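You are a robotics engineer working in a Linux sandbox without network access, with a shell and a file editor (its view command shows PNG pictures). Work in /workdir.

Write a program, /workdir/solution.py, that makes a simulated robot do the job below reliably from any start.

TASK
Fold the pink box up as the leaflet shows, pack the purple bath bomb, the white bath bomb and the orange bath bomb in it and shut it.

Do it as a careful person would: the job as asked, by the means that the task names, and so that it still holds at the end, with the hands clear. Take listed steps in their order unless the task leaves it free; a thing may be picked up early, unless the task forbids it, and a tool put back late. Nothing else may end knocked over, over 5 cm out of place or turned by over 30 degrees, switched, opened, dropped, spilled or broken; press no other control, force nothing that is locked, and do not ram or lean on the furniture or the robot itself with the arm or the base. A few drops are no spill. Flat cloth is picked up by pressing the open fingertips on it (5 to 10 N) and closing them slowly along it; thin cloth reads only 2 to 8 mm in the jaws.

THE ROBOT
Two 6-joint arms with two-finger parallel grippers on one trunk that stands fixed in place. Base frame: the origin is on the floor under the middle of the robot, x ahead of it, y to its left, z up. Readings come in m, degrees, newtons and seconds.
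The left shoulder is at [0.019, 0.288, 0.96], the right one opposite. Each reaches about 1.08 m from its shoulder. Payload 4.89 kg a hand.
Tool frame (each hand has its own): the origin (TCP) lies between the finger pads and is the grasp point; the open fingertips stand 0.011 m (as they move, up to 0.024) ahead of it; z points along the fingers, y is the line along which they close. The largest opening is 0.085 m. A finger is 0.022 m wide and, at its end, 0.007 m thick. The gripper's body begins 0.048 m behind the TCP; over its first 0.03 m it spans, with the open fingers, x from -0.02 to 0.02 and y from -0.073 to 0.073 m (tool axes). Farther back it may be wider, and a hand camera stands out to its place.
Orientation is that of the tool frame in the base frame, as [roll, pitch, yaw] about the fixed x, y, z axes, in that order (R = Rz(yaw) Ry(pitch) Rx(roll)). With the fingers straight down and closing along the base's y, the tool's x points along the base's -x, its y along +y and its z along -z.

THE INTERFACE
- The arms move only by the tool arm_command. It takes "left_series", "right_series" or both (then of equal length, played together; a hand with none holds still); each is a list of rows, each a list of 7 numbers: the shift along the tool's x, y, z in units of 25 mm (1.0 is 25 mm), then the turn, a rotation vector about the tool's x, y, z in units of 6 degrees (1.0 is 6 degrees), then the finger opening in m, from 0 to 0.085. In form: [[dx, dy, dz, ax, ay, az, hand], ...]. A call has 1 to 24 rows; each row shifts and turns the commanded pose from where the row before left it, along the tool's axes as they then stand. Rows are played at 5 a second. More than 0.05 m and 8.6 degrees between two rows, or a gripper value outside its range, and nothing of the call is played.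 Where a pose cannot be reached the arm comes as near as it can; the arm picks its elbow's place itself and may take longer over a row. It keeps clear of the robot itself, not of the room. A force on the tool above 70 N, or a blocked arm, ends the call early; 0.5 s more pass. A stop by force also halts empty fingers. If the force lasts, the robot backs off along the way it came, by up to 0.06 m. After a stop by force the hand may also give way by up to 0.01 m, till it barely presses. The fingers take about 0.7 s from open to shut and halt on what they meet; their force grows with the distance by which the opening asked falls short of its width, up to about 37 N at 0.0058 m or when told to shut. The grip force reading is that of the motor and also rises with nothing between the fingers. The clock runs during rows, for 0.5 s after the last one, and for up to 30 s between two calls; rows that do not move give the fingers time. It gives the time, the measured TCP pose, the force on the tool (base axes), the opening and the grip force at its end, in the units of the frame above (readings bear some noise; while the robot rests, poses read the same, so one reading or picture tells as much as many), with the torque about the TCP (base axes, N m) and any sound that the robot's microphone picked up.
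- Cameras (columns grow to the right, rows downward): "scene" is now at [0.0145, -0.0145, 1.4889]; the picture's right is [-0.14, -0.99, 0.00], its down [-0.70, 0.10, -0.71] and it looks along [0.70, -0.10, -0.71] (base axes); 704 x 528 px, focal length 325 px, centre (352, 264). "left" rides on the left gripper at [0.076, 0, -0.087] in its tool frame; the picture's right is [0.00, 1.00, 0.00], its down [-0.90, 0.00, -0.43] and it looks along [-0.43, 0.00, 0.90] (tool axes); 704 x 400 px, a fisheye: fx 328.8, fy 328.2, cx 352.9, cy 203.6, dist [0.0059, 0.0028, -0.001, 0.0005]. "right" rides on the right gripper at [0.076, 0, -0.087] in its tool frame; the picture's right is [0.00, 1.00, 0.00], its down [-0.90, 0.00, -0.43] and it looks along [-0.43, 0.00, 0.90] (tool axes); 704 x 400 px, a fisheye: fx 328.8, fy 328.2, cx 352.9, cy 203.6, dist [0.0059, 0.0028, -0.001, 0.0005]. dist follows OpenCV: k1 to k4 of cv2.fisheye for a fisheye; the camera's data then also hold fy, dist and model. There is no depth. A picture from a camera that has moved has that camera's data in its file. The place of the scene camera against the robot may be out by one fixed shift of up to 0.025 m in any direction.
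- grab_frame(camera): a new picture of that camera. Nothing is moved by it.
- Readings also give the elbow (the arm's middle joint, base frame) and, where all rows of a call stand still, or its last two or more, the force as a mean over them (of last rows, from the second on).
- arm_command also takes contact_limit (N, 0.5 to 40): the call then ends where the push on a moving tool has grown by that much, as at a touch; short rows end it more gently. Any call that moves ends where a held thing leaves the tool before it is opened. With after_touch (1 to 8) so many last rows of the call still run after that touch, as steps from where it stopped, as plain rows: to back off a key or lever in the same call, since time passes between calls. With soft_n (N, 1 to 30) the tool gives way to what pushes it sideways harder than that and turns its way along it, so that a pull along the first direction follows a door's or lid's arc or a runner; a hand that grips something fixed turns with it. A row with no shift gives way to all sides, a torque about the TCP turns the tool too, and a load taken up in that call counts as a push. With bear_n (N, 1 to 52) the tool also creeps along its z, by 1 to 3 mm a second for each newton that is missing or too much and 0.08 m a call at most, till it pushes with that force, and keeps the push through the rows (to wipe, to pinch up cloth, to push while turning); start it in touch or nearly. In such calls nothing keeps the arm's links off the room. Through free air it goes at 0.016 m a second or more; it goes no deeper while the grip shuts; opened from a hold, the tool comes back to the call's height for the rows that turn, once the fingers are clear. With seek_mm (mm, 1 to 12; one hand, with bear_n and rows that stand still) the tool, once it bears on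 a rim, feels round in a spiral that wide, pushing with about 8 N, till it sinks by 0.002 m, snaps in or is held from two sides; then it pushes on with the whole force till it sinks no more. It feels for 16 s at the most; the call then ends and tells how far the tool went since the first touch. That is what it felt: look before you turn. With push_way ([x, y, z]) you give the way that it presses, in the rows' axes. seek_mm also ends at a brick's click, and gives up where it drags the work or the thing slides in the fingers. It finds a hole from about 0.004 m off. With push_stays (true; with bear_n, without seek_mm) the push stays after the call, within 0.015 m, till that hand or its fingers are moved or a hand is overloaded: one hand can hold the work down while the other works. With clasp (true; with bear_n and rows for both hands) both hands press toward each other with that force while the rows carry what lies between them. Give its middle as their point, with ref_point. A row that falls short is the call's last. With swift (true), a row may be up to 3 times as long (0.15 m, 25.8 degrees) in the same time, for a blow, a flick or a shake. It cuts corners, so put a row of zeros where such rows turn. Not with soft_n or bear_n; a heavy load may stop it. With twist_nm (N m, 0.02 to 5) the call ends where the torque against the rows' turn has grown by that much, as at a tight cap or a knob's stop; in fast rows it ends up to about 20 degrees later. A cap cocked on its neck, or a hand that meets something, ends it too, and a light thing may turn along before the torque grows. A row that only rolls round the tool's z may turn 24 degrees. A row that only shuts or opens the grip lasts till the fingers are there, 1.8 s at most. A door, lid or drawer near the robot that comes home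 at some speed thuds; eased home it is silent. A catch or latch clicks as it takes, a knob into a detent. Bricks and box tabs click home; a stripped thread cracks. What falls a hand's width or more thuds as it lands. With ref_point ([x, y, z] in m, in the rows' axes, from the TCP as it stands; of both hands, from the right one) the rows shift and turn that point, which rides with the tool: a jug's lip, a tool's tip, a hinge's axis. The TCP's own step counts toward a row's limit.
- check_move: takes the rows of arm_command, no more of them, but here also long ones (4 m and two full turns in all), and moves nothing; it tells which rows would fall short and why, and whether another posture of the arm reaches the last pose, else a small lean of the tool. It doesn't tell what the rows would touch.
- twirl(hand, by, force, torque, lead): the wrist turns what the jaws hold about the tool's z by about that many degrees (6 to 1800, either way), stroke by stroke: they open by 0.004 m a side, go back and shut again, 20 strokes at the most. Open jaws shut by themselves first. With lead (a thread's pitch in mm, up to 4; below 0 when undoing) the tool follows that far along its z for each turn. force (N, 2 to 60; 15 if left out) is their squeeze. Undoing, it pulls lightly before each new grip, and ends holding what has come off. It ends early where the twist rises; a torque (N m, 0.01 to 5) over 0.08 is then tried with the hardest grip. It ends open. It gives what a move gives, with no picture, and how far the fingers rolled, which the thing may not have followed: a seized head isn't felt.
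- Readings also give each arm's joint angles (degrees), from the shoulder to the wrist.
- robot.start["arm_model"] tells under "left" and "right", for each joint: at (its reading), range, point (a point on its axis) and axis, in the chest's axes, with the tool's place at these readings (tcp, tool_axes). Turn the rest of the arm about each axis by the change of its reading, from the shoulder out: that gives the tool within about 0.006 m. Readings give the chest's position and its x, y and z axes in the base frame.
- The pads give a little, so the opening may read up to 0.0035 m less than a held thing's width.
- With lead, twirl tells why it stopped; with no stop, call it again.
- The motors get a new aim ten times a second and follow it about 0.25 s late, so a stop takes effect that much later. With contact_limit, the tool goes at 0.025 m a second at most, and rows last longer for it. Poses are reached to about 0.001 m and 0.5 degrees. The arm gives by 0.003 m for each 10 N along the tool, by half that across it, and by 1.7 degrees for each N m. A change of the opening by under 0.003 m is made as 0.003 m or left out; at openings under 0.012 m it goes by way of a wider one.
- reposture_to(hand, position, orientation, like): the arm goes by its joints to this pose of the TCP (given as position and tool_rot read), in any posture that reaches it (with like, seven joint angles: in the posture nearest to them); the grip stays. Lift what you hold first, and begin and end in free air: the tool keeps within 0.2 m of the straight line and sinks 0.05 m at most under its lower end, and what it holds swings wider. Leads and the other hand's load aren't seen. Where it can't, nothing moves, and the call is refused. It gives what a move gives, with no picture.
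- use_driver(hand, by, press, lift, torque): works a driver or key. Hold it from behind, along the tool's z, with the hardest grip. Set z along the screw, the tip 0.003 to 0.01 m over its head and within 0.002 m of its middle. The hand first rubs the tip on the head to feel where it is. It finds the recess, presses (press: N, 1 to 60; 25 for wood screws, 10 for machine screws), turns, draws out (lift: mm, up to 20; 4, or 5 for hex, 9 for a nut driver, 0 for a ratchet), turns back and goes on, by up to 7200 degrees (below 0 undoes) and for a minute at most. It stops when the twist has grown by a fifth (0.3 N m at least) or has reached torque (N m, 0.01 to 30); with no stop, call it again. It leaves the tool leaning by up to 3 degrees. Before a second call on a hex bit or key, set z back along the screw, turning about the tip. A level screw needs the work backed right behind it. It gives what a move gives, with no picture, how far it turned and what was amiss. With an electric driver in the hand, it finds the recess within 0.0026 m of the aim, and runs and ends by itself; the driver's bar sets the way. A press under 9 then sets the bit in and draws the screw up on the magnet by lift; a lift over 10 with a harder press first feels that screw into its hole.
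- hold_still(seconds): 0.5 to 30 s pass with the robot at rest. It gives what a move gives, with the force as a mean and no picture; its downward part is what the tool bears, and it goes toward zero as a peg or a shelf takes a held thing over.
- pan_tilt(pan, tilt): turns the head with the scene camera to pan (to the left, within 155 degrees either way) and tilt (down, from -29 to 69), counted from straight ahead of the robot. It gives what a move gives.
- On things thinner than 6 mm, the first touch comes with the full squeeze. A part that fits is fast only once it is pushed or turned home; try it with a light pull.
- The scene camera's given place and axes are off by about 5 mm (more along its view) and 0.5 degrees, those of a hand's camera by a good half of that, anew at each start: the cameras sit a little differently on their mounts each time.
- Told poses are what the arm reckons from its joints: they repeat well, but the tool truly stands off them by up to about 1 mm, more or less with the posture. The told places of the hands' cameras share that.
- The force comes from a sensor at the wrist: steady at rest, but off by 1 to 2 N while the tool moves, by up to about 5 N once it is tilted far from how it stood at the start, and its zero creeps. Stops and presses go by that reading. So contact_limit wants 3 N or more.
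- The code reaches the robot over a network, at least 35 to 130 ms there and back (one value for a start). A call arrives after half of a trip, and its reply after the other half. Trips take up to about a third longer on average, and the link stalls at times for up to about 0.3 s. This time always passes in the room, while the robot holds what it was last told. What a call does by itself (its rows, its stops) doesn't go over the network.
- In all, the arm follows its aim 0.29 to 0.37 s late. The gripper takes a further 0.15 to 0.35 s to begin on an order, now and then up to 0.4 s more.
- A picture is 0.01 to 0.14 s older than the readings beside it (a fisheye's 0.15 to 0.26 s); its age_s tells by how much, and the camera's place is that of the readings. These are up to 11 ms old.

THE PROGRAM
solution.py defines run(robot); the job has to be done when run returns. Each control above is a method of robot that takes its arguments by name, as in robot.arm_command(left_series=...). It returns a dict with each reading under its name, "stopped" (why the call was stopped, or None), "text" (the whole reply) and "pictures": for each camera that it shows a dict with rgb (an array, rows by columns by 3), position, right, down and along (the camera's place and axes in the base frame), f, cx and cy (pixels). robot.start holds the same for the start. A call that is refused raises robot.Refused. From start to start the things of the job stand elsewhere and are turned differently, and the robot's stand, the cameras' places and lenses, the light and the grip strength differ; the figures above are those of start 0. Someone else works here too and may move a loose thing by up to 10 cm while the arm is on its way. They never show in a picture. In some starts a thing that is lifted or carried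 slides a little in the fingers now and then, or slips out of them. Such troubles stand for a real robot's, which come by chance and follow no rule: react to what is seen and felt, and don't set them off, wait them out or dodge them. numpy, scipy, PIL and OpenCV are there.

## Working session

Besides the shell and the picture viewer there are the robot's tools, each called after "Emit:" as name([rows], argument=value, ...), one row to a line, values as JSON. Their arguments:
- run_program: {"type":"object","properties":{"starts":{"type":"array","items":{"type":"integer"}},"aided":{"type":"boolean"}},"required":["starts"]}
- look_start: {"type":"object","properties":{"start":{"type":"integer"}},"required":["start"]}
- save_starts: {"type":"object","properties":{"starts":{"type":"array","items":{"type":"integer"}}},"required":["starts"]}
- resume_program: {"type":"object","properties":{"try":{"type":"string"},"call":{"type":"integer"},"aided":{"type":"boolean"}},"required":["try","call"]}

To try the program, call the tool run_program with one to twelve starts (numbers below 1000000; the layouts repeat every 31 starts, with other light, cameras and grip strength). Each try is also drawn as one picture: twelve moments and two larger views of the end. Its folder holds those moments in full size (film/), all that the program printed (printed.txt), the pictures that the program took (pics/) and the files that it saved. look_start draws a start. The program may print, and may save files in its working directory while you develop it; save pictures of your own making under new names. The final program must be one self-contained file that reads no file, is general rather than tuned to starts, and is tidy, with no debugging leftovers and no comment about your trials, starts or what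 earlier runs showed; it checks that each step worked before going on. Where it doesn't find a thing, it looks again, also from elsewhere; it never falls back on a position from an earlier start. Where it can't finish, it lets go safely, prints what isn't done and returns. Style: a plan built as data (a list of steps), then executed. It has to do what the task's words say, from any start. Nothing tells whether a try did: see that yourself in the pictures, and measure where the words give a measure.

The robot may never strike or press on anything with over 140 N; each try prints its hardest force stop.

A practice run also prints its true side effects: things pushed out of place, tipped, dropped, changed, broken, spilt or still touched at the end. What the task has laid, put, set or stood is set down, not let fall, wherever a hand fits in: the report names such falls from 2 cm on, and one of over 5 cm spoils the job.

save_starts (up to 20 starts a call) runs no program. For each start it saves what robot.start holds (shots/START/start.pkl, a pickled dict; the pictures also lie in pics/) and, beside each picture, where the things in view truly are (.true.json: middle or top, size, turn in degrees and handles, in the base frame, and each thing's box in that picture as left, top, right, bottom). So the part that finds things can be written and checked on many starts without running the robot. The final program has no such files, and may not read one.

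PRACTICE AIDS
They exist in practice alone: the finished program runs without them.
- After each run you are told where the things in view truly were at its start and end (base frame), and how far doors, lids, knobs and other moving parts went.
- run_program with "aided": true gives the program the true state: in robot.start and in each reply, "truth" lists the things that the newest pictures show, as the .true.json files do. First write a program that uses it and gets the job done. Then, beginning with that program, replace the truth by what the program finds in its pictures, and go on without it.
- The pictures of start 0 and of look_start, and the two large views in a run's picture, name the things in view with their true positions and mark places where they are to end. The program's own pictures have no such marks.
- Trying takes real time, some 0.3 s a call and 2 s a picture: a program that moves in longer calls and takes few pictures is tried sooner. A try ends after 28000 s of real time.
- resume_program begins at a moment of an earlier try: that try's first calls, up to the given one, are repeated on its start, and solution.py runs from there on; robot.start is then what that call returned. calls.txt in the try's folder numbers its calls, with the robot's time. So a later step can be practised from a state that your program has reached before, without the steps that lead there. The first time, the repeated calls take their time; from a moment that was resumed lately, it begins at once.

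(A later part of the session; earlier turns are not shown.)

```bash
                    if fr.f_code.co_name not in ('play', 'move', 'shift', 'wrapped'): names.append(fr.f_code.co_name)
                    fr = fr.f_back
                job.arms.last = r; o = ''
                for h in [h for h in HANDS if h + '_series' in kw] or HANDS:
                    tip = job.arms.tip(h)
                    o += f" {h[0]}{_v(job.box.local(tip))} F{_v(job.box.axes.T @ job.arms.force(h), 1)} g{job.arms.gap(h) * 1000:.0f}"
                ta = true_angles(); ch = {AB[n]: round(a) for n, a in ta.items() if abs(a - s.prev.get(n, 0)) > 0.9}
                s.prev.update({n: a for n, a in ta.items() if AB[n] in ch})
                tf = true_frame(); d = job.box.local(tf.origin) if tf else None
                if tf and (np.linalg.norm(d[:2]) > 0.002 or abs(wrap(tf.yaw - job.box.yaw)) > 0.8): o += f" box{_v(d[:2])}{wrap(tf.yaw - job.box.yaw):.1f}"
                ex = [x[:160] for x in r['text'].split('\n') if x and not x.startswith(('time_s', 'left_', 'right_', 'chest', 'head pan', 'left joints', 'right joints'))]
                L(f"  {DEV['calls']} {r['time_s']:.0f}s {'<'.join(names[:2])}{o}", ' '.join(f'{k}:{v}' for k, v in ch.items()), *ex)
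            return r
        return call
def _wrap(name, after=None, before=None):
    f = getattr(Job, name)
    def wrapped(self, *a, **k):
        if before: before(self, *a, **k)
        t = time.process_time(); r = f(self, *a, **k); DEV['dt'] = time.process_time() - t
        if after: after(self, r, *a, **k)
        return r
    setattr(Job, name, wrapped)
def _cmp(job, tag):
    tf, ta = true_frame(), true_angles(); o = f"@({job.state['x']:.3f},{job.state['y']:.3f},{job.state['z']:.4f},{job.state['yaw']:.1f})"
    if tf: o += f" err{_v(tf.local(job.box.origin))}{wrap(job.box.yaw - tf.yaw):.2f}"
    L(f" * {tag} {o}", ' '.join(f"{AB[n]}:{job.state[n]:.0f}" + (f"/{ta[n]:.0f}" if n in ta and abs(ta[n] - job.state[n]) > 1 else '') for n in TN if abs(job.state[n]) > 1 or abs(ta.get(n, 0)) > 2), f"cpu{DEV['dt']:.1f}")
def _pic(job, p, cam):
    tf = true_frame()
    DEV['pics'].append(dict(call=DEV['calls'], cam=cam, last={k: v for k, v in job.arms.last.items() if k not in ('pictures', 'truth')}, data={k: v for k, v in p.data.items() if k != 'rgb'},
                            png=cv2.imencode('.png', p.data['rgb'])[1], state=dict(job.state), bombs={c: tuple(b) for c, b in job.bombs.items()}, carrying=job.carrying,
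                            angles=true_angles(), frame=tf and (*tf.origin, tf.yaw), truth={n: DEV['T'][n] for n in DEV['seen'] if 'bomb' in n}))
_wrap('picture', _pic)
_misfit = misfit
def misfit(p, s):
    DEV['mis'] = _misfit(p, s); return DEV['mis']
def _seen(job, r, p, searches=None, loose=False):
    DEV['pics'][-1]['searches'] = searches
    _cmp(job, f"see {p.camera} {'ok' if r else 'BAD'} mis{DEV['mis']:.3f}")
_wrap('see_box', _seen)
def _bombs(job, *a):
    o = ''
    for c, b in job.bombs.items():
        t = DEV['T'].get(c + ' bath bomb'); o += f" {c[0]}{_v(job.box.local(b.middle)[:2], d=0)}{'' if b.whole else 'part'}"
        if t: o += f"e{_v((b.middle - t['centre'])[:2], d=0)}" + (f"tilt{t['tilt']}" if t['tilt'] else '')
    L(' * bombs' + o)
_wrap('see_bombs', _bombs); _wrap('overview', _bombs)
def _surv(job, r):
    _cmp(job, 'survey'); L(' * mounts', *[_v([job.state[k] for k in mount(c)][:3]) + _v([job.state[k] for k in mount(c)][3:], 1, 2) for c in CAMERA_SPREADS], 'table', job.table.frame.origin, job.table.frame.yaw, np.round(job.table.ends, 2))
_wrap('survey', _surv)
_wrap('slide', before=lambda job, g: L(' * slide to', g.origin, g.yaw))
_wrap('pick', before=lambda job, c, g: L(f' * pick {c} az{g.azimuth:.0f} lean{g.lean} w{g.width * 1000:.0f}'))
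_wrap('carry', before=lambda job, c, g, goal: L(f' * carry to {_v(job.box.local(goal.middle))} az{goal.azimuth - job.box.yaw:.0f}'))
def _save(job, index):
    d = {k: v for k, v in job.__dict__.items() if k not in ('robot', 'arms', 'stages', 'table', 'held', 'bombs')}
    d['table'] = job.table and dict(job.table.__dict__, frame=(*job.table.frame.origin, job.table.frame.yaw))
    d['held'] = next((k for k, v in globals().items() if k.startswith('HOLD_') and v is job.held), None)
    d['bombs'] = {c: tuple(b) for c, b in job.bombs.items()}; d['aim'] = dict(job.arms.aim); d['index'] = index; d['calls'] = DEV['calls']; d['model'] = job.robot.start['arm_model']
    DEV.setdefault('saves', {})[DEV['calls']] = pickle.loads(pickle.dumps(d))
def _load(job, d):
    d = dict(d); job.arms.aim = d.pop('aim'); DEV['calls'] = d.pop('calls'); index = d.pop('index'); job.robot.start = dict(job.robot.start, arm_model=d.pop('model'))
    t = d.pop('table')
    if t: job.table = Table.__new__(Table); job.table.__dict__.update(t, frame=Frame(*t['frame']))
    h = d.pop('held'); job.held = h and globals()[h]; job.bombs = {c: Bomb(*b) for c, b in d.pop('bombs').items()}
    job.__dict__.update(d); return index
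class Halt(Exception): pass
def _step(i, step):
    def action(job, *a):
        _save(job, i); L(f"== {i} {step.title} (call {DEV['calls']}, real {time.time() - DEV['t0']:.0f}s)")
        if STOP is not None and i >= STOP: raise Halt
        try: getattr(Job, step.action.__name__)(job, *a)
        except Exception as e:
            L('!! ' + type(e).__name__, e)
            if DEV['strict'] and not isinstance(e, Retry): L(traceback.format_exc()[-600:]); raise Halt
            raise
    return step._replace(action=action)
_run, _init = run, Job.__init__
def run(robot):
    global PLAN
    _note(robot.start); spy = Spy(robot); PLAN = [_step(i, s) for i, s in enumerate(PLAN)]
    saved = RESUME and pickle.loads(__import__('zlib').decompress(__import__('base64').b85decode(RESUME)))
    if saved: PLAN = PLAN[saved['index']:]
    def init(job, r):
        _init(job, r); DEV['job'] = job
        if saved: _load(job, saved)
    Job.__init__ = init
    try: _run(spy)
    except Halt: pass
    except Exception: L(traceback.format_exc()); raise
    finally:
        L(f"== end real {time.time() - DEV['t0']:.0f}s", {AB[n]: a for n, a in true_angles().items()})
        pickle.dump(dict(pics=DEV['pics'], saves=DEV.get('saves'), model=spy.start.get('arm_model')), open('dev.pkl', 'wb'))
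E
cat > build <<'E'
#!/usr/bin/env python3
# ./build [final] [strict] [stop=N] [resume=RUN:CALL] [extra=file]
import sys,glob,pickle,zlib,base64
opt=dict((a.split('=')+[True])[:2] for a in sys.argv[1:])
code=''.join(open(f).read() for f in sorted(glob.glob('/workdir/src/[a-y]_*.py')))
if 'final' not in opt:
    res=None
    if 'resume' in opt:
        r,c=opt['resume'].split(':'); d=pickle.load(open(glob.glob(f'/workdir/runs/{r}*')[0]+'/dev.pkl','rb'))['saves'][int(c)]
        res=base64.b85encode(zlib.compress(pickle.dumps(d))).decode()
    code+=f"\nSTRICT={'strict' in opt}\nSTOP={opt.get('stop')}\nRESUME={res!r}\n"
    if 'extra' in opt: code+=open(opt['extra']).read()
    code+=open('/workdir/src/z_dev.py').read()
open('/workdir/solution.py','w').write(code); compile(code,'solution.py','exec'); print(len(code.splitlines()),'lines',len(code),'bytes')
E
chmod +x build; ./build strict stop=9; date
```

```text
1650 lines 84692 bytes
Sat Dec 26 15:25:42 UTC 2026
```

Emit:
run_program(starts=[5,2], aided=true)

```text
start 5: the program ran to its end; ended at 34 s after 17 calls; force stops 0; side effects: none; picture: runs/041_start5/film.png
truly, at the start (base frame, m): pink box middle [0.76, 0.071, 0.741], turned 31.0 degrees; purple bath bomb middle [0.703, -0.198, 0.75], turned -72.0 degrees; pink box inside top [0.759, 0.073, 0.743], turned 31.0 degrees; white bath bomb middle [0.825, -0.185, 0.751], turned 148.0 degrees; orange bath bomb middle [1.004, -0.127, 0.75], turned -159.0 degrees; pink box left lid wing middle [0.562, 0.211, 0.741], turned to 0.0 degrees (shut 90.0, open 0.0); pink box left back ear middle [0.611, 0.111, 0.741], turned to 0.0 degrees (shut 90.0, open 0.0); pink box lid middle [0.646, 0.258, 0.741], turned to -0.0 degrees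 (shut 90.0, open 0.0); pink box lid flap middle [0.593, 0.346, 0.741], turned to 0.0 degrees (shut 90.0, open 0.0); pink box back wall middle [0.702, 0.167, 0.741], turned to -0.0 degrees (shut 90.0, open 0.0); pink box left side middle [0.669, 0.015, 0.741], turned to 0.0 degrees (shut 90.0, open 0.0); pink box right lid wing middle [0.727, 0.312, 0.741], turned to 0.0 degrees (shut 90.0, open 0.0); pink box left front ear middle [0.727, -0.081, 0.741], turned to -0.0 degrees (shut 90.0, open 0.0); pink box right back ear middle [0.793, 0.222, 0.741], turned to 0.0 degrees (shut 90.0, open 0.0); pink box right side middle [0.852, 0.127, 0.741], turned to -0.0 degrees (shut 90.0, open 0.0)
truly, at the end (base frame, m): pink box middle [0.76, 0.071, 0.741], turned 31.0 degrees; purple bath bomb middle [0.703, -0.198, 0.75], turned -72.0 degrees; pink box inside top [0.759, 0.073, 0.743], turned 31.0 degrees; white bath bomb middle [0.825, -0.185, 0.751], turned 148.0 degrees; orange bath bomb middle [1.004, -0.127, 0.75], turned -159.0 degrees; pink box lid flap middle [0.593, 0.346, 0.741], turned to 0.0 degrees (shut 90.0, open 0.0); pink box lid middle [0.646, 0.258, 0.741], turned to -0.0 degrees (shut 90.0, open 0.0); pink box left lid wing middle [0.562, 0.211, 0.741], turned to 0.0 degrees (shut 90.0, open 0.0); pink box right lid wing middle [0.727, 0.312, 0.741], turned to 0.0 degrees (shut 90.0, open 0.0); pink box back wall middle [0.702, 0.167, 0.741], turned to -0.0 degrees (shut 90.0, open 0.0); pink box left back ear middle [0.611, 0.111, 0.741], turned to 0.0 degrees (shut 90.0, open 0.0)
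truly, parts that move: pink box left lid wing turns from 90 (shut) to 0 (open) degrees: 0 at the start, 0 to 0 on the way, 0 at the end; pink box left back ear turns from 90 (shut) to 0 (open) degrees: 0 at the start, 0 to 0 on the way, 0 at the end; pink box lid turns from 90 (shut) to 0 (open) degrees: -0 at the start, -0 to -0 on the way, -0 at the end; pink box lid flap turns from 90 (shut) to 0 (open) degrees: 0 at the start, 0 to 0 on the way, 0 at the end; pink box back wall turns from 90 (shut) to 0 (open) degrees: -0 at the start, -0 to -0 on the way, -0 at the end; pink box left side turns from 90 (shut) to 0 (open) degrees: 0 at the start, 0 to 0 on the way, 0 at the end; pink box right lid wing turns from 90 (shut) to 0 (open) degrees: 0 at the start, 0 to 0 on the way, 0 at the end; pink box left front ear turns from 90 (shut) to 0 (open) degrees: -0 at the start, -0 to -0 on the way, -0 at the end

start 2: the program ran to its end; ended at 34 s after 17 calls; force stops 0; side effects: none; picture: runs/041_start2/film.png
truly, at the start (base frame, m): pink box middle [0.859, 0.227, 0.741], turned -2.0 degrees; purple bath bomb middle [0.772, -0.13, 0.75], turned 161.0 degrees; pink box inside top [0.859, 0.228, 0.743], turned -2.0 degrees; white bath bomb middle [0.904, -0.148, 0.751], turned -137.0 degrees; orange bath bomb middle [0.966, -0.069, 0.75], turned 169.0 degrees; pink box left back ear middle [0.756, 0.342, 0.741], turned to 0.0 degrees (shut 90.0, open 0.0); pink box left side middle [0.752, 0.23, 0.741], turned to -0.0 degrees (shut 90.0, open 0.0); pink box left lid wing middle [0.769, 0.452, 0.741], turned to 0.0 degrees (shut 90.0, open 0.0); pink box left front ear middle [0.749, 0.118, 0.741], turned to -0.0 degrees (shut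 90.0, open 0.0); pink box back wall middle [0.863, 0.339, 0.741], turned to -0.0 degrees (shut 90.0, open 0.0); pink box lid middle [0.866, 0.446, 0.741], turned to 0.0 degrees (shut 90.0, open 0.0)
truly, at the end (base frame, m): pink box middle [0.859, 0.227, 0.741], turned -2.0 degrees; purple bath bomb middle [0.772, -0.13, 0.75], turned 161.0 degrees; pink box inside top [0.859, 0.228, 0.743], turned -2.0 degrees; white bath bomb middle [0.904, -0.148, 0.751], turned -137.0 degrees; orange bath bomb middle [0.966, -0.069, 0.75], turned 169.0 degrees; pink box left back ear middle [0.756, 0.342, 0.741], turned to 0.0 degrees (shut 90.0, open 0.0); pink box left lid wing middle [0.769, 0.452, 0.741], turned to 0.0 degrees (shut 90.0, open 0.0); pink box left side middle [0.752, 0.23, 0.741], turned to -0.0 degrees (shut 90.0, open 0.0)
truly, parts that move: pink box left back ear turns from 90 (shut) to 0 (open) degrees: 0 at the start, 0 to 0 on the way, 0 at the end; pink box left side turns from 90 (shut) to 0 (open) degrees: -0 at the start, -0 to -0 on the way, -0 at the end; pink box left lid wing turns from 90 (shut) to 0 (open) degrees: 0 at the start, 0 to 0 on the way, 0 at the end; pink box left front ear turns from 90 (shut) to 0 (open) degrees: -0 at the start, -0 to -0 on the way, -0 at the end; pink box back wall turns from 90 (shut) to 0 (open) degrees: -0 at the start, -0 to -0 on the way, -0 at the end; pink box lid turns from 90 (shut) to 0 (open) degrees: 0 at the start, 0 to 0 on the way, 0 at the end; pink box right back ear turns from 90 (shut) to 0 (open) degrees: 0 at the start, 0 to 0 on the way, 0 at the end; pink box right lid wing turns from 90 (shut) to 0 (open) degrees: 0 at the start, 0 to 0 on the way, 0 at the end
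```

```bash
cd /workdir && cat runs/041_start5/log.txt runs/041_start2/log.txt; wc -l src/*.py
```

```text
== 0 find the blank and the bath bombs (call 0, real 0s)
  1 2s travel<park l[559.9 360.1 1077.3] F[0.5 0.5 -0.4] g0 r[560.0 -359.6 1076.9] F[-0.1 -0.1 0.1] g0 box[760.1 71.0]31.3 
  3 5s view<survey l[-0.2 100.5 219.5] F[-0.5 0.3 -0.1] g0 
  5 9s view<survey l[-0.4 100.0 220.6] F[-0.5 0.2 0.0] g0 box[0.2 -3.2]0.1 
  7 14s view<survey l[-0.5 99.8 220.6] F[0.5 0.1 0.2] g0 box[0.2 -3.2]0.1 
  9 18s travel<park l[-20.8 347.7 329.6] F[-0.1 -0.2 0.0] g0 box[-0.1 -3.2]0.0 
  10 21s view<survey r[-1.1 -59.2 220.7] F[-1.0 -0.1 0.4] g0 box[0.1 -3.1]0.1 
  12 25s view<survey r[0.0 -59.8 220.1] F[-0.4 -0.2 0.1] g0 box[0.1 -3.1]0.1 
  14 30s view<survey r[0.1 -59.9 219.7] F[-0.7 -0.3 0.3] g0 box[0.1 -3.1]0.1 
  16 34s travel<park r[-394.7 -268.0 331.1] F[0.1 0.1 0.7] g0 box[-0.1 -3.2]0.0 
!! Trouble the pictures of the blank do not agree
Traceback (most recent call last):
  File "solution.py", line 1629, in action
    try: getattr(Job, step.action.__name__)(job, *a)
         ~~~~~~~~~~~~~~~~~~~~~~~~~~~~~~~~~~^^^^^^^^^
  File "solution.py", line 1578, in wrapped
    t = time.process_time(); r = f(self, *a, **k); DEV['dt'] = time.process_time() - t
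                                 ~^^^^^^^^^^^^^^^
  File "solution.py", line 1169, in survey
    raise Trouble("the pictures of the blank do not agree")
<run_path>.Trouble: the pictures of the blank do not agree

== end real 53s {'nw': 0.0, 'fw': 0.0, 'flap': 0.0, 'nbe': 0.0, 'BW': -0.0, 'lid': -0.0}
== 0 find the blank and the bath bombs (call 0, real 0s)
  1 2s travel<park l[559.9 359.9 1062.9] F[0.2 -0.1 -0.8] g0 r[560.1 -359.7 1063.5] F[0.1 0.0 -0.2] g0 box[859.2 226.6]-2.0 
  3 5s view<survey l[-1.4 101.3 218.0] F[-0.5 -0.0 -0.1] g0 box[0.6 -6.9]0.2 
  5 9s view<survey l[0.4 99.4 220.1] F[0.6 0.8 -0.1] g0 box[2.0 0.3]-0.1 
  7 14s view<survey l[-0.2 100.5 220.1] F[0.4 -0.8 -0.4] g0 box[2.0 0.3]-0.1 
  9 18s travel<park l[-301.3 125.3 319.7] F[0.2 0.5 -0.3] g0 box[2.1 0.3]-0.2 
  10 21s view<survey r[-45.6 -95.7 211.3] F[0.3 0.0 0.3] g0 box[2.0 0.3]-0.0 
  12 25s view<survey r[-45.1 -95.2 212.5] F[0.1 0.2 0.4] g0 box[2.0 0.3]-0.0 
  14 30s view<survey r[-44.6 -95.5 212.8] F[0.2 -0.2 0.3] g0 box[2.0 0.3]-0.0 
  16 34s travel<park r[-278.6 -594.7 320.4] F[-0.0 0.3 -0.1] g0 box[2.1 0.3]-0.2 
!! Trouble the pictures of the blank do not agree
Traceback (most recent call last):
  File "solution.py", line 1629, in action
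    try: getattr(Job, step.action.__name__)(job, *a)
         ~~~~~~~~~~~~~~~~~~~~~~~~~~~~~~~~~~^^^^^^^^^
  File "solution.py", line 1578, in wrapped
    t = time.process_time(); r = f(self, *a, **k); DEV['dt'] = time.process_time() - t
                                 ~^^^^^^^^^^^^^^^
  File "solution.py", line 1169, in survey
    raise Trouble("the pictures of the blank do not agree")
<run_path>.Trouble: the pictures of the blank do not agree

== end real 55s {'ns': -0.0, 'nw': 0.0, 'nbe': 0.0}
  208 src/a_core.py
   54 src/b_box.py
  382 src/c_picture.py
  161 src/d_strokes.py
  198 src/e_places.py
  456 src/f_job.py
   51 src/g_plan.py
  136 src/z_dev.py
 1646 total
```

```bash
cd /workdir && cat src/a_core.py src/b_box.py
```

```text
"""Fold the pink box, pack the three bath bombs in it and shut it.

Lengths are metres and angles degrees. The box frame has its origin on the table under the middle
of the box's floor, y toward the lid and x toward the far side. A "way" is a tuple
(middle of the fingertips, orientation of the tool, opening of the fingers).
"""
from collections import namedtuple
from copy import copy

import cv2
import numpy as np
from scipy import ndimage
from scipy.spatial.transform import Rotation

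X, Y, Z = np.eye(3)
HANDS = ("left", "right")
SIDE = {"left": 1, "right": -1}
OTHER = {"left": "right", "right": "left"}


class Trouble(Exception):
    """A step met something that it did not expect."""


class Retry(Trouble):
    """A step ran through, but its check shows that it has to be done again."""


def sind(angle):
    return np.sin(np.radians(angle))


def cosd(angle):
    return np.cos(np.radians(angle))


def unit(vector):
    return vector / np.linalg.norm(vector, axis=-1, keepdims=True)


def rot(axis, angle):
    return Rotation.from_rotvec(np.asarray(axis, float) * np.radians(angle)).as_matrix()


def heading(angle):
    return np.array([cosd(angle), sind(angle), 0.0])


def bearing(vector):
    return float(np.degrees(np.arctan2(vector[1], vector[0])))


def wrap(angle, period=360.0):
    return (angle + period / 2) % period - period / 2


class Frame:
    """A place on the table: an origin and a turn about the vertical."""

    def __init__(self, x, y, z, yaw):
        self.origin, self.yaw, self.axes = np.array([x, y, z], float), float(yaw), rot(Z, yaw)

    def point(self, local):
        return self.origin + np.asarray(local, float) @ self.axes.T

    def local(self, point):
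        return (np.asarray(point, float) - self.origin) @ self.axes

    def way(self, way):
        return self.point(way[0]), self.axes @ way[1], way[2]

    def toward(self, other, share):
        origin = self.origin + share * (other.origin - self.origin)
        return Frame(*origin, self.yaw + share * wrap(other.yaw - self.yaw))

    def distance(self, other):
        """About how far the corners of the box lie apart in the two places."""
        turn = np.radians(abs(wrap(other.yaw - self.yaw)))
        return float(np.linalg.norm(other.origin - self.origin) + 0.12 * turn)


# ------------------------------------------------------------------------------------ the arms

OPEN = 0.085
FINGER_HALF_WIDTH, FINGER_END = 0.011, 0.007
GIVE = 0.00045                      # how far an arm gives for each newton
SHOULDER = {hand: np.array([0.06, 0.42 * SIDE[hand], 0.96]) for hand in HANDS}
ARM_LENGTH, ARM_OFFSET, WRIST_LINK, TOOL_LENGTH = 0.817, 0.134, 0.1, 0.242
DOWN = np.diag([-1.0, 1.0, -1.0])   # fingers down, closing along y, camera toward the robot
ACROSS = {hand: rot(Z, -90 * SIDE[hand]) @ DOWN for hand in HANDS}   # closing along x


def finger_reach(gap):
    """How far the fingertips stand ahead of the TCP."""
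    return np.sqrt(0.0575 ** 2 - (0.037 - (OPEN - gap) / 2) ** 2) - 0.033


def tip_corners(tool):
    """The corners of the shut fingertips, from their middle."""
    return np.array([[i * FINGER_HALF_WIDTH, j * FINGER_END, 0] for i in (-1, 1) for j in (-1, 1)]) @ tool.T


def wrist_state(hand, tip, tool, gap):
    """The reach that the arm has to spare at these ways, and the angle of its last joint."""
    along = tool[..., 2]
    wrist = tip - along * (finger_reach(np.asarray(gap)) + TOOL_LENGTH)[..., None] - SHOULDER[hand]
    span = np.maximum(np.hypot(wrist[..., 0], wrist[..., 1]), ARM_OFFSET)
    swing = np.arctan2(wrist[..., 1], wrist[..., 0]) + SIDE[hand] * np.arcsin(ARM_OFFSET / span)
    out = np.stack([np.cos(swing), np.sin(swing), 0 * swing], -1)
    link = unit(-along[..., 2:] * out + (along * out).sum(-1, keepdims=True) * Z)
    stretch = np.hypot(np.sqrt(span ** 2 - ARM_OFFSET ** 2) - WRIST_LINK * (link * out).sum(-1),
                       wrist[..., 2] - WRIST_LINK * link[..., 2])
    roll = np.arctan2((link * tool[..., 1]).sum(-1), -(link * tool[..., 0]).sum(-1))
    return ARM_LENGTH - stretch, np.degrees(roll)


class Arms:
    """Moves the hands along ways given in the base frame."""

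    def __init__(self, robot):
        self.robot, self.last, self.sounds = robot, robot.start, ""
        self.aim = {hand: (*self.tcp(hand), min(OPEN, self.gap(hand))) for hand in HANDS}

    def tcp(self, hand):
        turn = Rotation.from_euler("xyz", self.last[hand + "_tool_rot"], degrees=True)
        return np.array(self.last[hand + "_position"]), turn.as_matrix()

    def gap(self, hand):
        return float(self.last[hand + "_finger_gap"])

    def force(self, hand):
        return np.array(self.last[hand + "_contact_force"])

    def tip(self, hand):
        place, tool = self.tcp(hand)
        return place + tool[:, 2] * finger_reach(np.clip(self.gap(hand), 0, OPEN))

    def way(self, hand):
        """The way that the hand was last sent to."""
        place, tool, gap = self.aim[hand]
        return place + tool[:, 2] * finger_reach(gap), tool, gap

    def sync(self, hand):
        self.aim[hand] = (*self.tcp(hand), self.aim[hand][2])

    def rows(self, hand, ways, step):
        place, tool, _ = self.aim[hand]
        rows = []
        for tip, goal_tool, gap in ways:
            goal = tip - goal_tool[:, 2] * finger_reach(gap)
            turn = Rotation.from_matrix(tool.T @ goal_tool).as_rotvec(degrees=True)
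            count = max(1, int(np.ceil(max(np.linalg.norm(goal - place) / step, np.linalg.norm(turn) / 8))))
            part = Rotation.from_rotvec(turn / count, degrees=True).as_matrix()
            for _ in range(count):
                shift = tool.T @ (goal - place) / count
                rows.append([float(value) for value in (*shift / 0.025, *turn / count / 6, gap)])
                tool = tool @ part
            place, tool = goal, goal_tool
            self.aim[hand] = (place, tool, gap)
        return rows

    def play(self, ways, step=0.04, **options):
        """Plays the ways of one or both hands. Tells whether a touch ended the move."""
        rows = {hand: self.rows(hand, ways[hand], step) for hand in ways}
        count = max(len(series) for series in rows.values())
        for series in rows.values():
            series += [[0.0] * 6 + [series[-1][6]]] * (count - len(series))
        for first in range(0, count, 24):
            call = {hand + "_series": series[first:first + 24] for hand, series in rows.items()}
            self.last = self.robot.arm_command(**call, **options)
            text, stopped = self.last["text"], self.last["stopped"]
            self.sounds += "".join(line for line in text.splitlines() if line.startswith("heard"))
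            if stopped or "out of reach" in text:
                for hand in rows:
                    self.aim[hand] = (*self.tcp(hand), rows[hand][min(first + 23, count - 1)][6])
                if stopped and "contact_limit" in options and "changed by" in stopped:
                    return True
                raise Trouble(stopped or "a pose is out of reach")
        return False

    def move(self, hand, ways, step=0.04, **options):
        return self.play({hand: ways}, step, **options)

    def shift(self, hand, by, step=0.04, **options):
        tip, tool, gap = self.way(hand)
        return self.move(hand, [(tip + by, tool, gap)], step, **options)

    def route(self, hand, way, height):
        """Ways that lead to `way` over `height`, with the last joint kept off its ends."""
        tip, tool, gap = self.way(hand)
        start, end = (point + Z * max(0.0, height - point[2]) for point in (tip, way[0]))
        ways = [(start, tool, gap)] if start[2] > tip[2] + 0.005 else []
        if abs(wrist_state(hand, start, tool, gap)[1] - wrist_state(hand, end, *way[1:])[1]) > 140:
            middle = (start + end) / 2
            out = (middle - SHOULDER[hand]) * (X + Y)
            middle = middle - unit(out) * max(0.0, np.linalg.norm(out) - 0.8)
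            ways.append((middle, rot(Z, bearing(out)) @ DOWN, way[2]))
        return ways + [(end, *way[1:]), way]

    def travel(self, ways, height):
        """Takes one or both hands through free air to these ways."""
        self.play({hand: self.route(hand, way, height) for hand, way in ways.items()}, 0.045)
        for hand in ways:
            self.sync(hand)

    def wait(self, seconds):
        self.last = self.robot.hold_still(seconds=seconds)


# ------------------------------------------------------------------------------------- the box

CARD = 0.0028
WALL_TOP = 0.057
Panel = namedtuple("Panel", "parent hinge out length outline")


def mirrored(half):
    """An outline from its half with x > 0."""
    return half + [(-x, y) for x, y in reversed(half)]


def cut_panels():
    """The panels of the blank as it lies flat. Each outline begins and ends at its hinge."""
    shapes = {
        "floor": (None, (0, 0), Y, 0, mirrored([(0.0815, -0.0865), (0.0815, 0.0866)])),
        "front wall": ("floor", (0, -0.0865), -Y, 0.0509, mirrored([(0.0825, -0.0865), (0.0825, -0.1374)])),
        "wall top": ("front wall", (0, -0.1374), -Y, 0.0069, mirrored([(0.0825, -0.1374), (0.079, -0.1443)])),
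        "inner wall": ("wall top", (0, -0.1443), -Y, 0.0472, mirrored(
            [(0.079, -0.1443), (0.075, -0.1915), (0.061, -0.1915), (0.061, -0.1945), (0.029, -0.1945),
             (0.029, -0.1915)])),
        "back wall": ("floor", (0, 0.0866), Y, 0.0511, mirrored([(0.0815, 0.0866), (0.0815, 0.1377)])),
        "lid": ("back wall", (0, 0.1377), Y, 0.1631, mirrored([(0.077, 0.1377), (0.077, 0.3008)])),
        "flap": ("lid", (0, 0.3008), Y, 0.042, mirrored([(0.0715, 0.3008), (0.061, 0.343)])),
    }
    wing = [(0.006, 0), (0.007, 0.007), (0.010, 0.0135), (0.014, 0.019), (0.024, 0.027), (0.038, 0.036),
            (0.052, 0.0415), (0.136, 0.0415), (0.152, 0)]
    ear = [(0.084, 0.083), (0.084, 0.1415), (0.121, 0.1415), (0.1305, 0.121), (0.1305, 0.083)]
    side = [(0.0815, -0.0835), (0.1327, -0.0835), (0.1327, 0.0835), (0.0815, 0.0835)]
    for where, sx in (("near", -1), ("far", 1)):
        shapes[f"{where} side"] = ("floor", (sx * 0.0815, 0), sx * X, 0.0512, [(sx * x, y) for x, y in side])
        shapes[f"{where} wing"] = ("lid", (sx * 0.077, 0), sx * X, 0.042,
                                   [(sx * (0.077 + depth), 0.1377 + along) for along, depth in wing])
        for end, sy in (("back", 1), ("front", -1)):
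            shapes[f"{where} {end} ear"] = (f"{where} side", (0, sy * 0.083), sy * Y, 0.058,
                                            [(sx * x, sy * y) for x, y in ear])
    return {name: Panel(parent, np.array([*hinge, 0.0]), out, length, np.array(outline))
            for name, (parent, hinge, out, length, outline) in shapes.items()}


PANELS = cut_panels()


def panel_poses(angles):
    """For each panel, the turn and the shift that take it from the flat blank to its folded place."""
    poses = {"floor": (np.eye(3), np.zeros(3))}
    for name, panel in PANELS.items():
        if panel.parent:
            turn, pivot = rot(np.cross(panel.out, Z), angles[name]), panel.hinge + Z * CARD / 2
            axes, origin = poses[panel.parent]
            poses[name] = (axes @ turn, origin + axes @ (pivot - turn @ pivot))
    return poses
```

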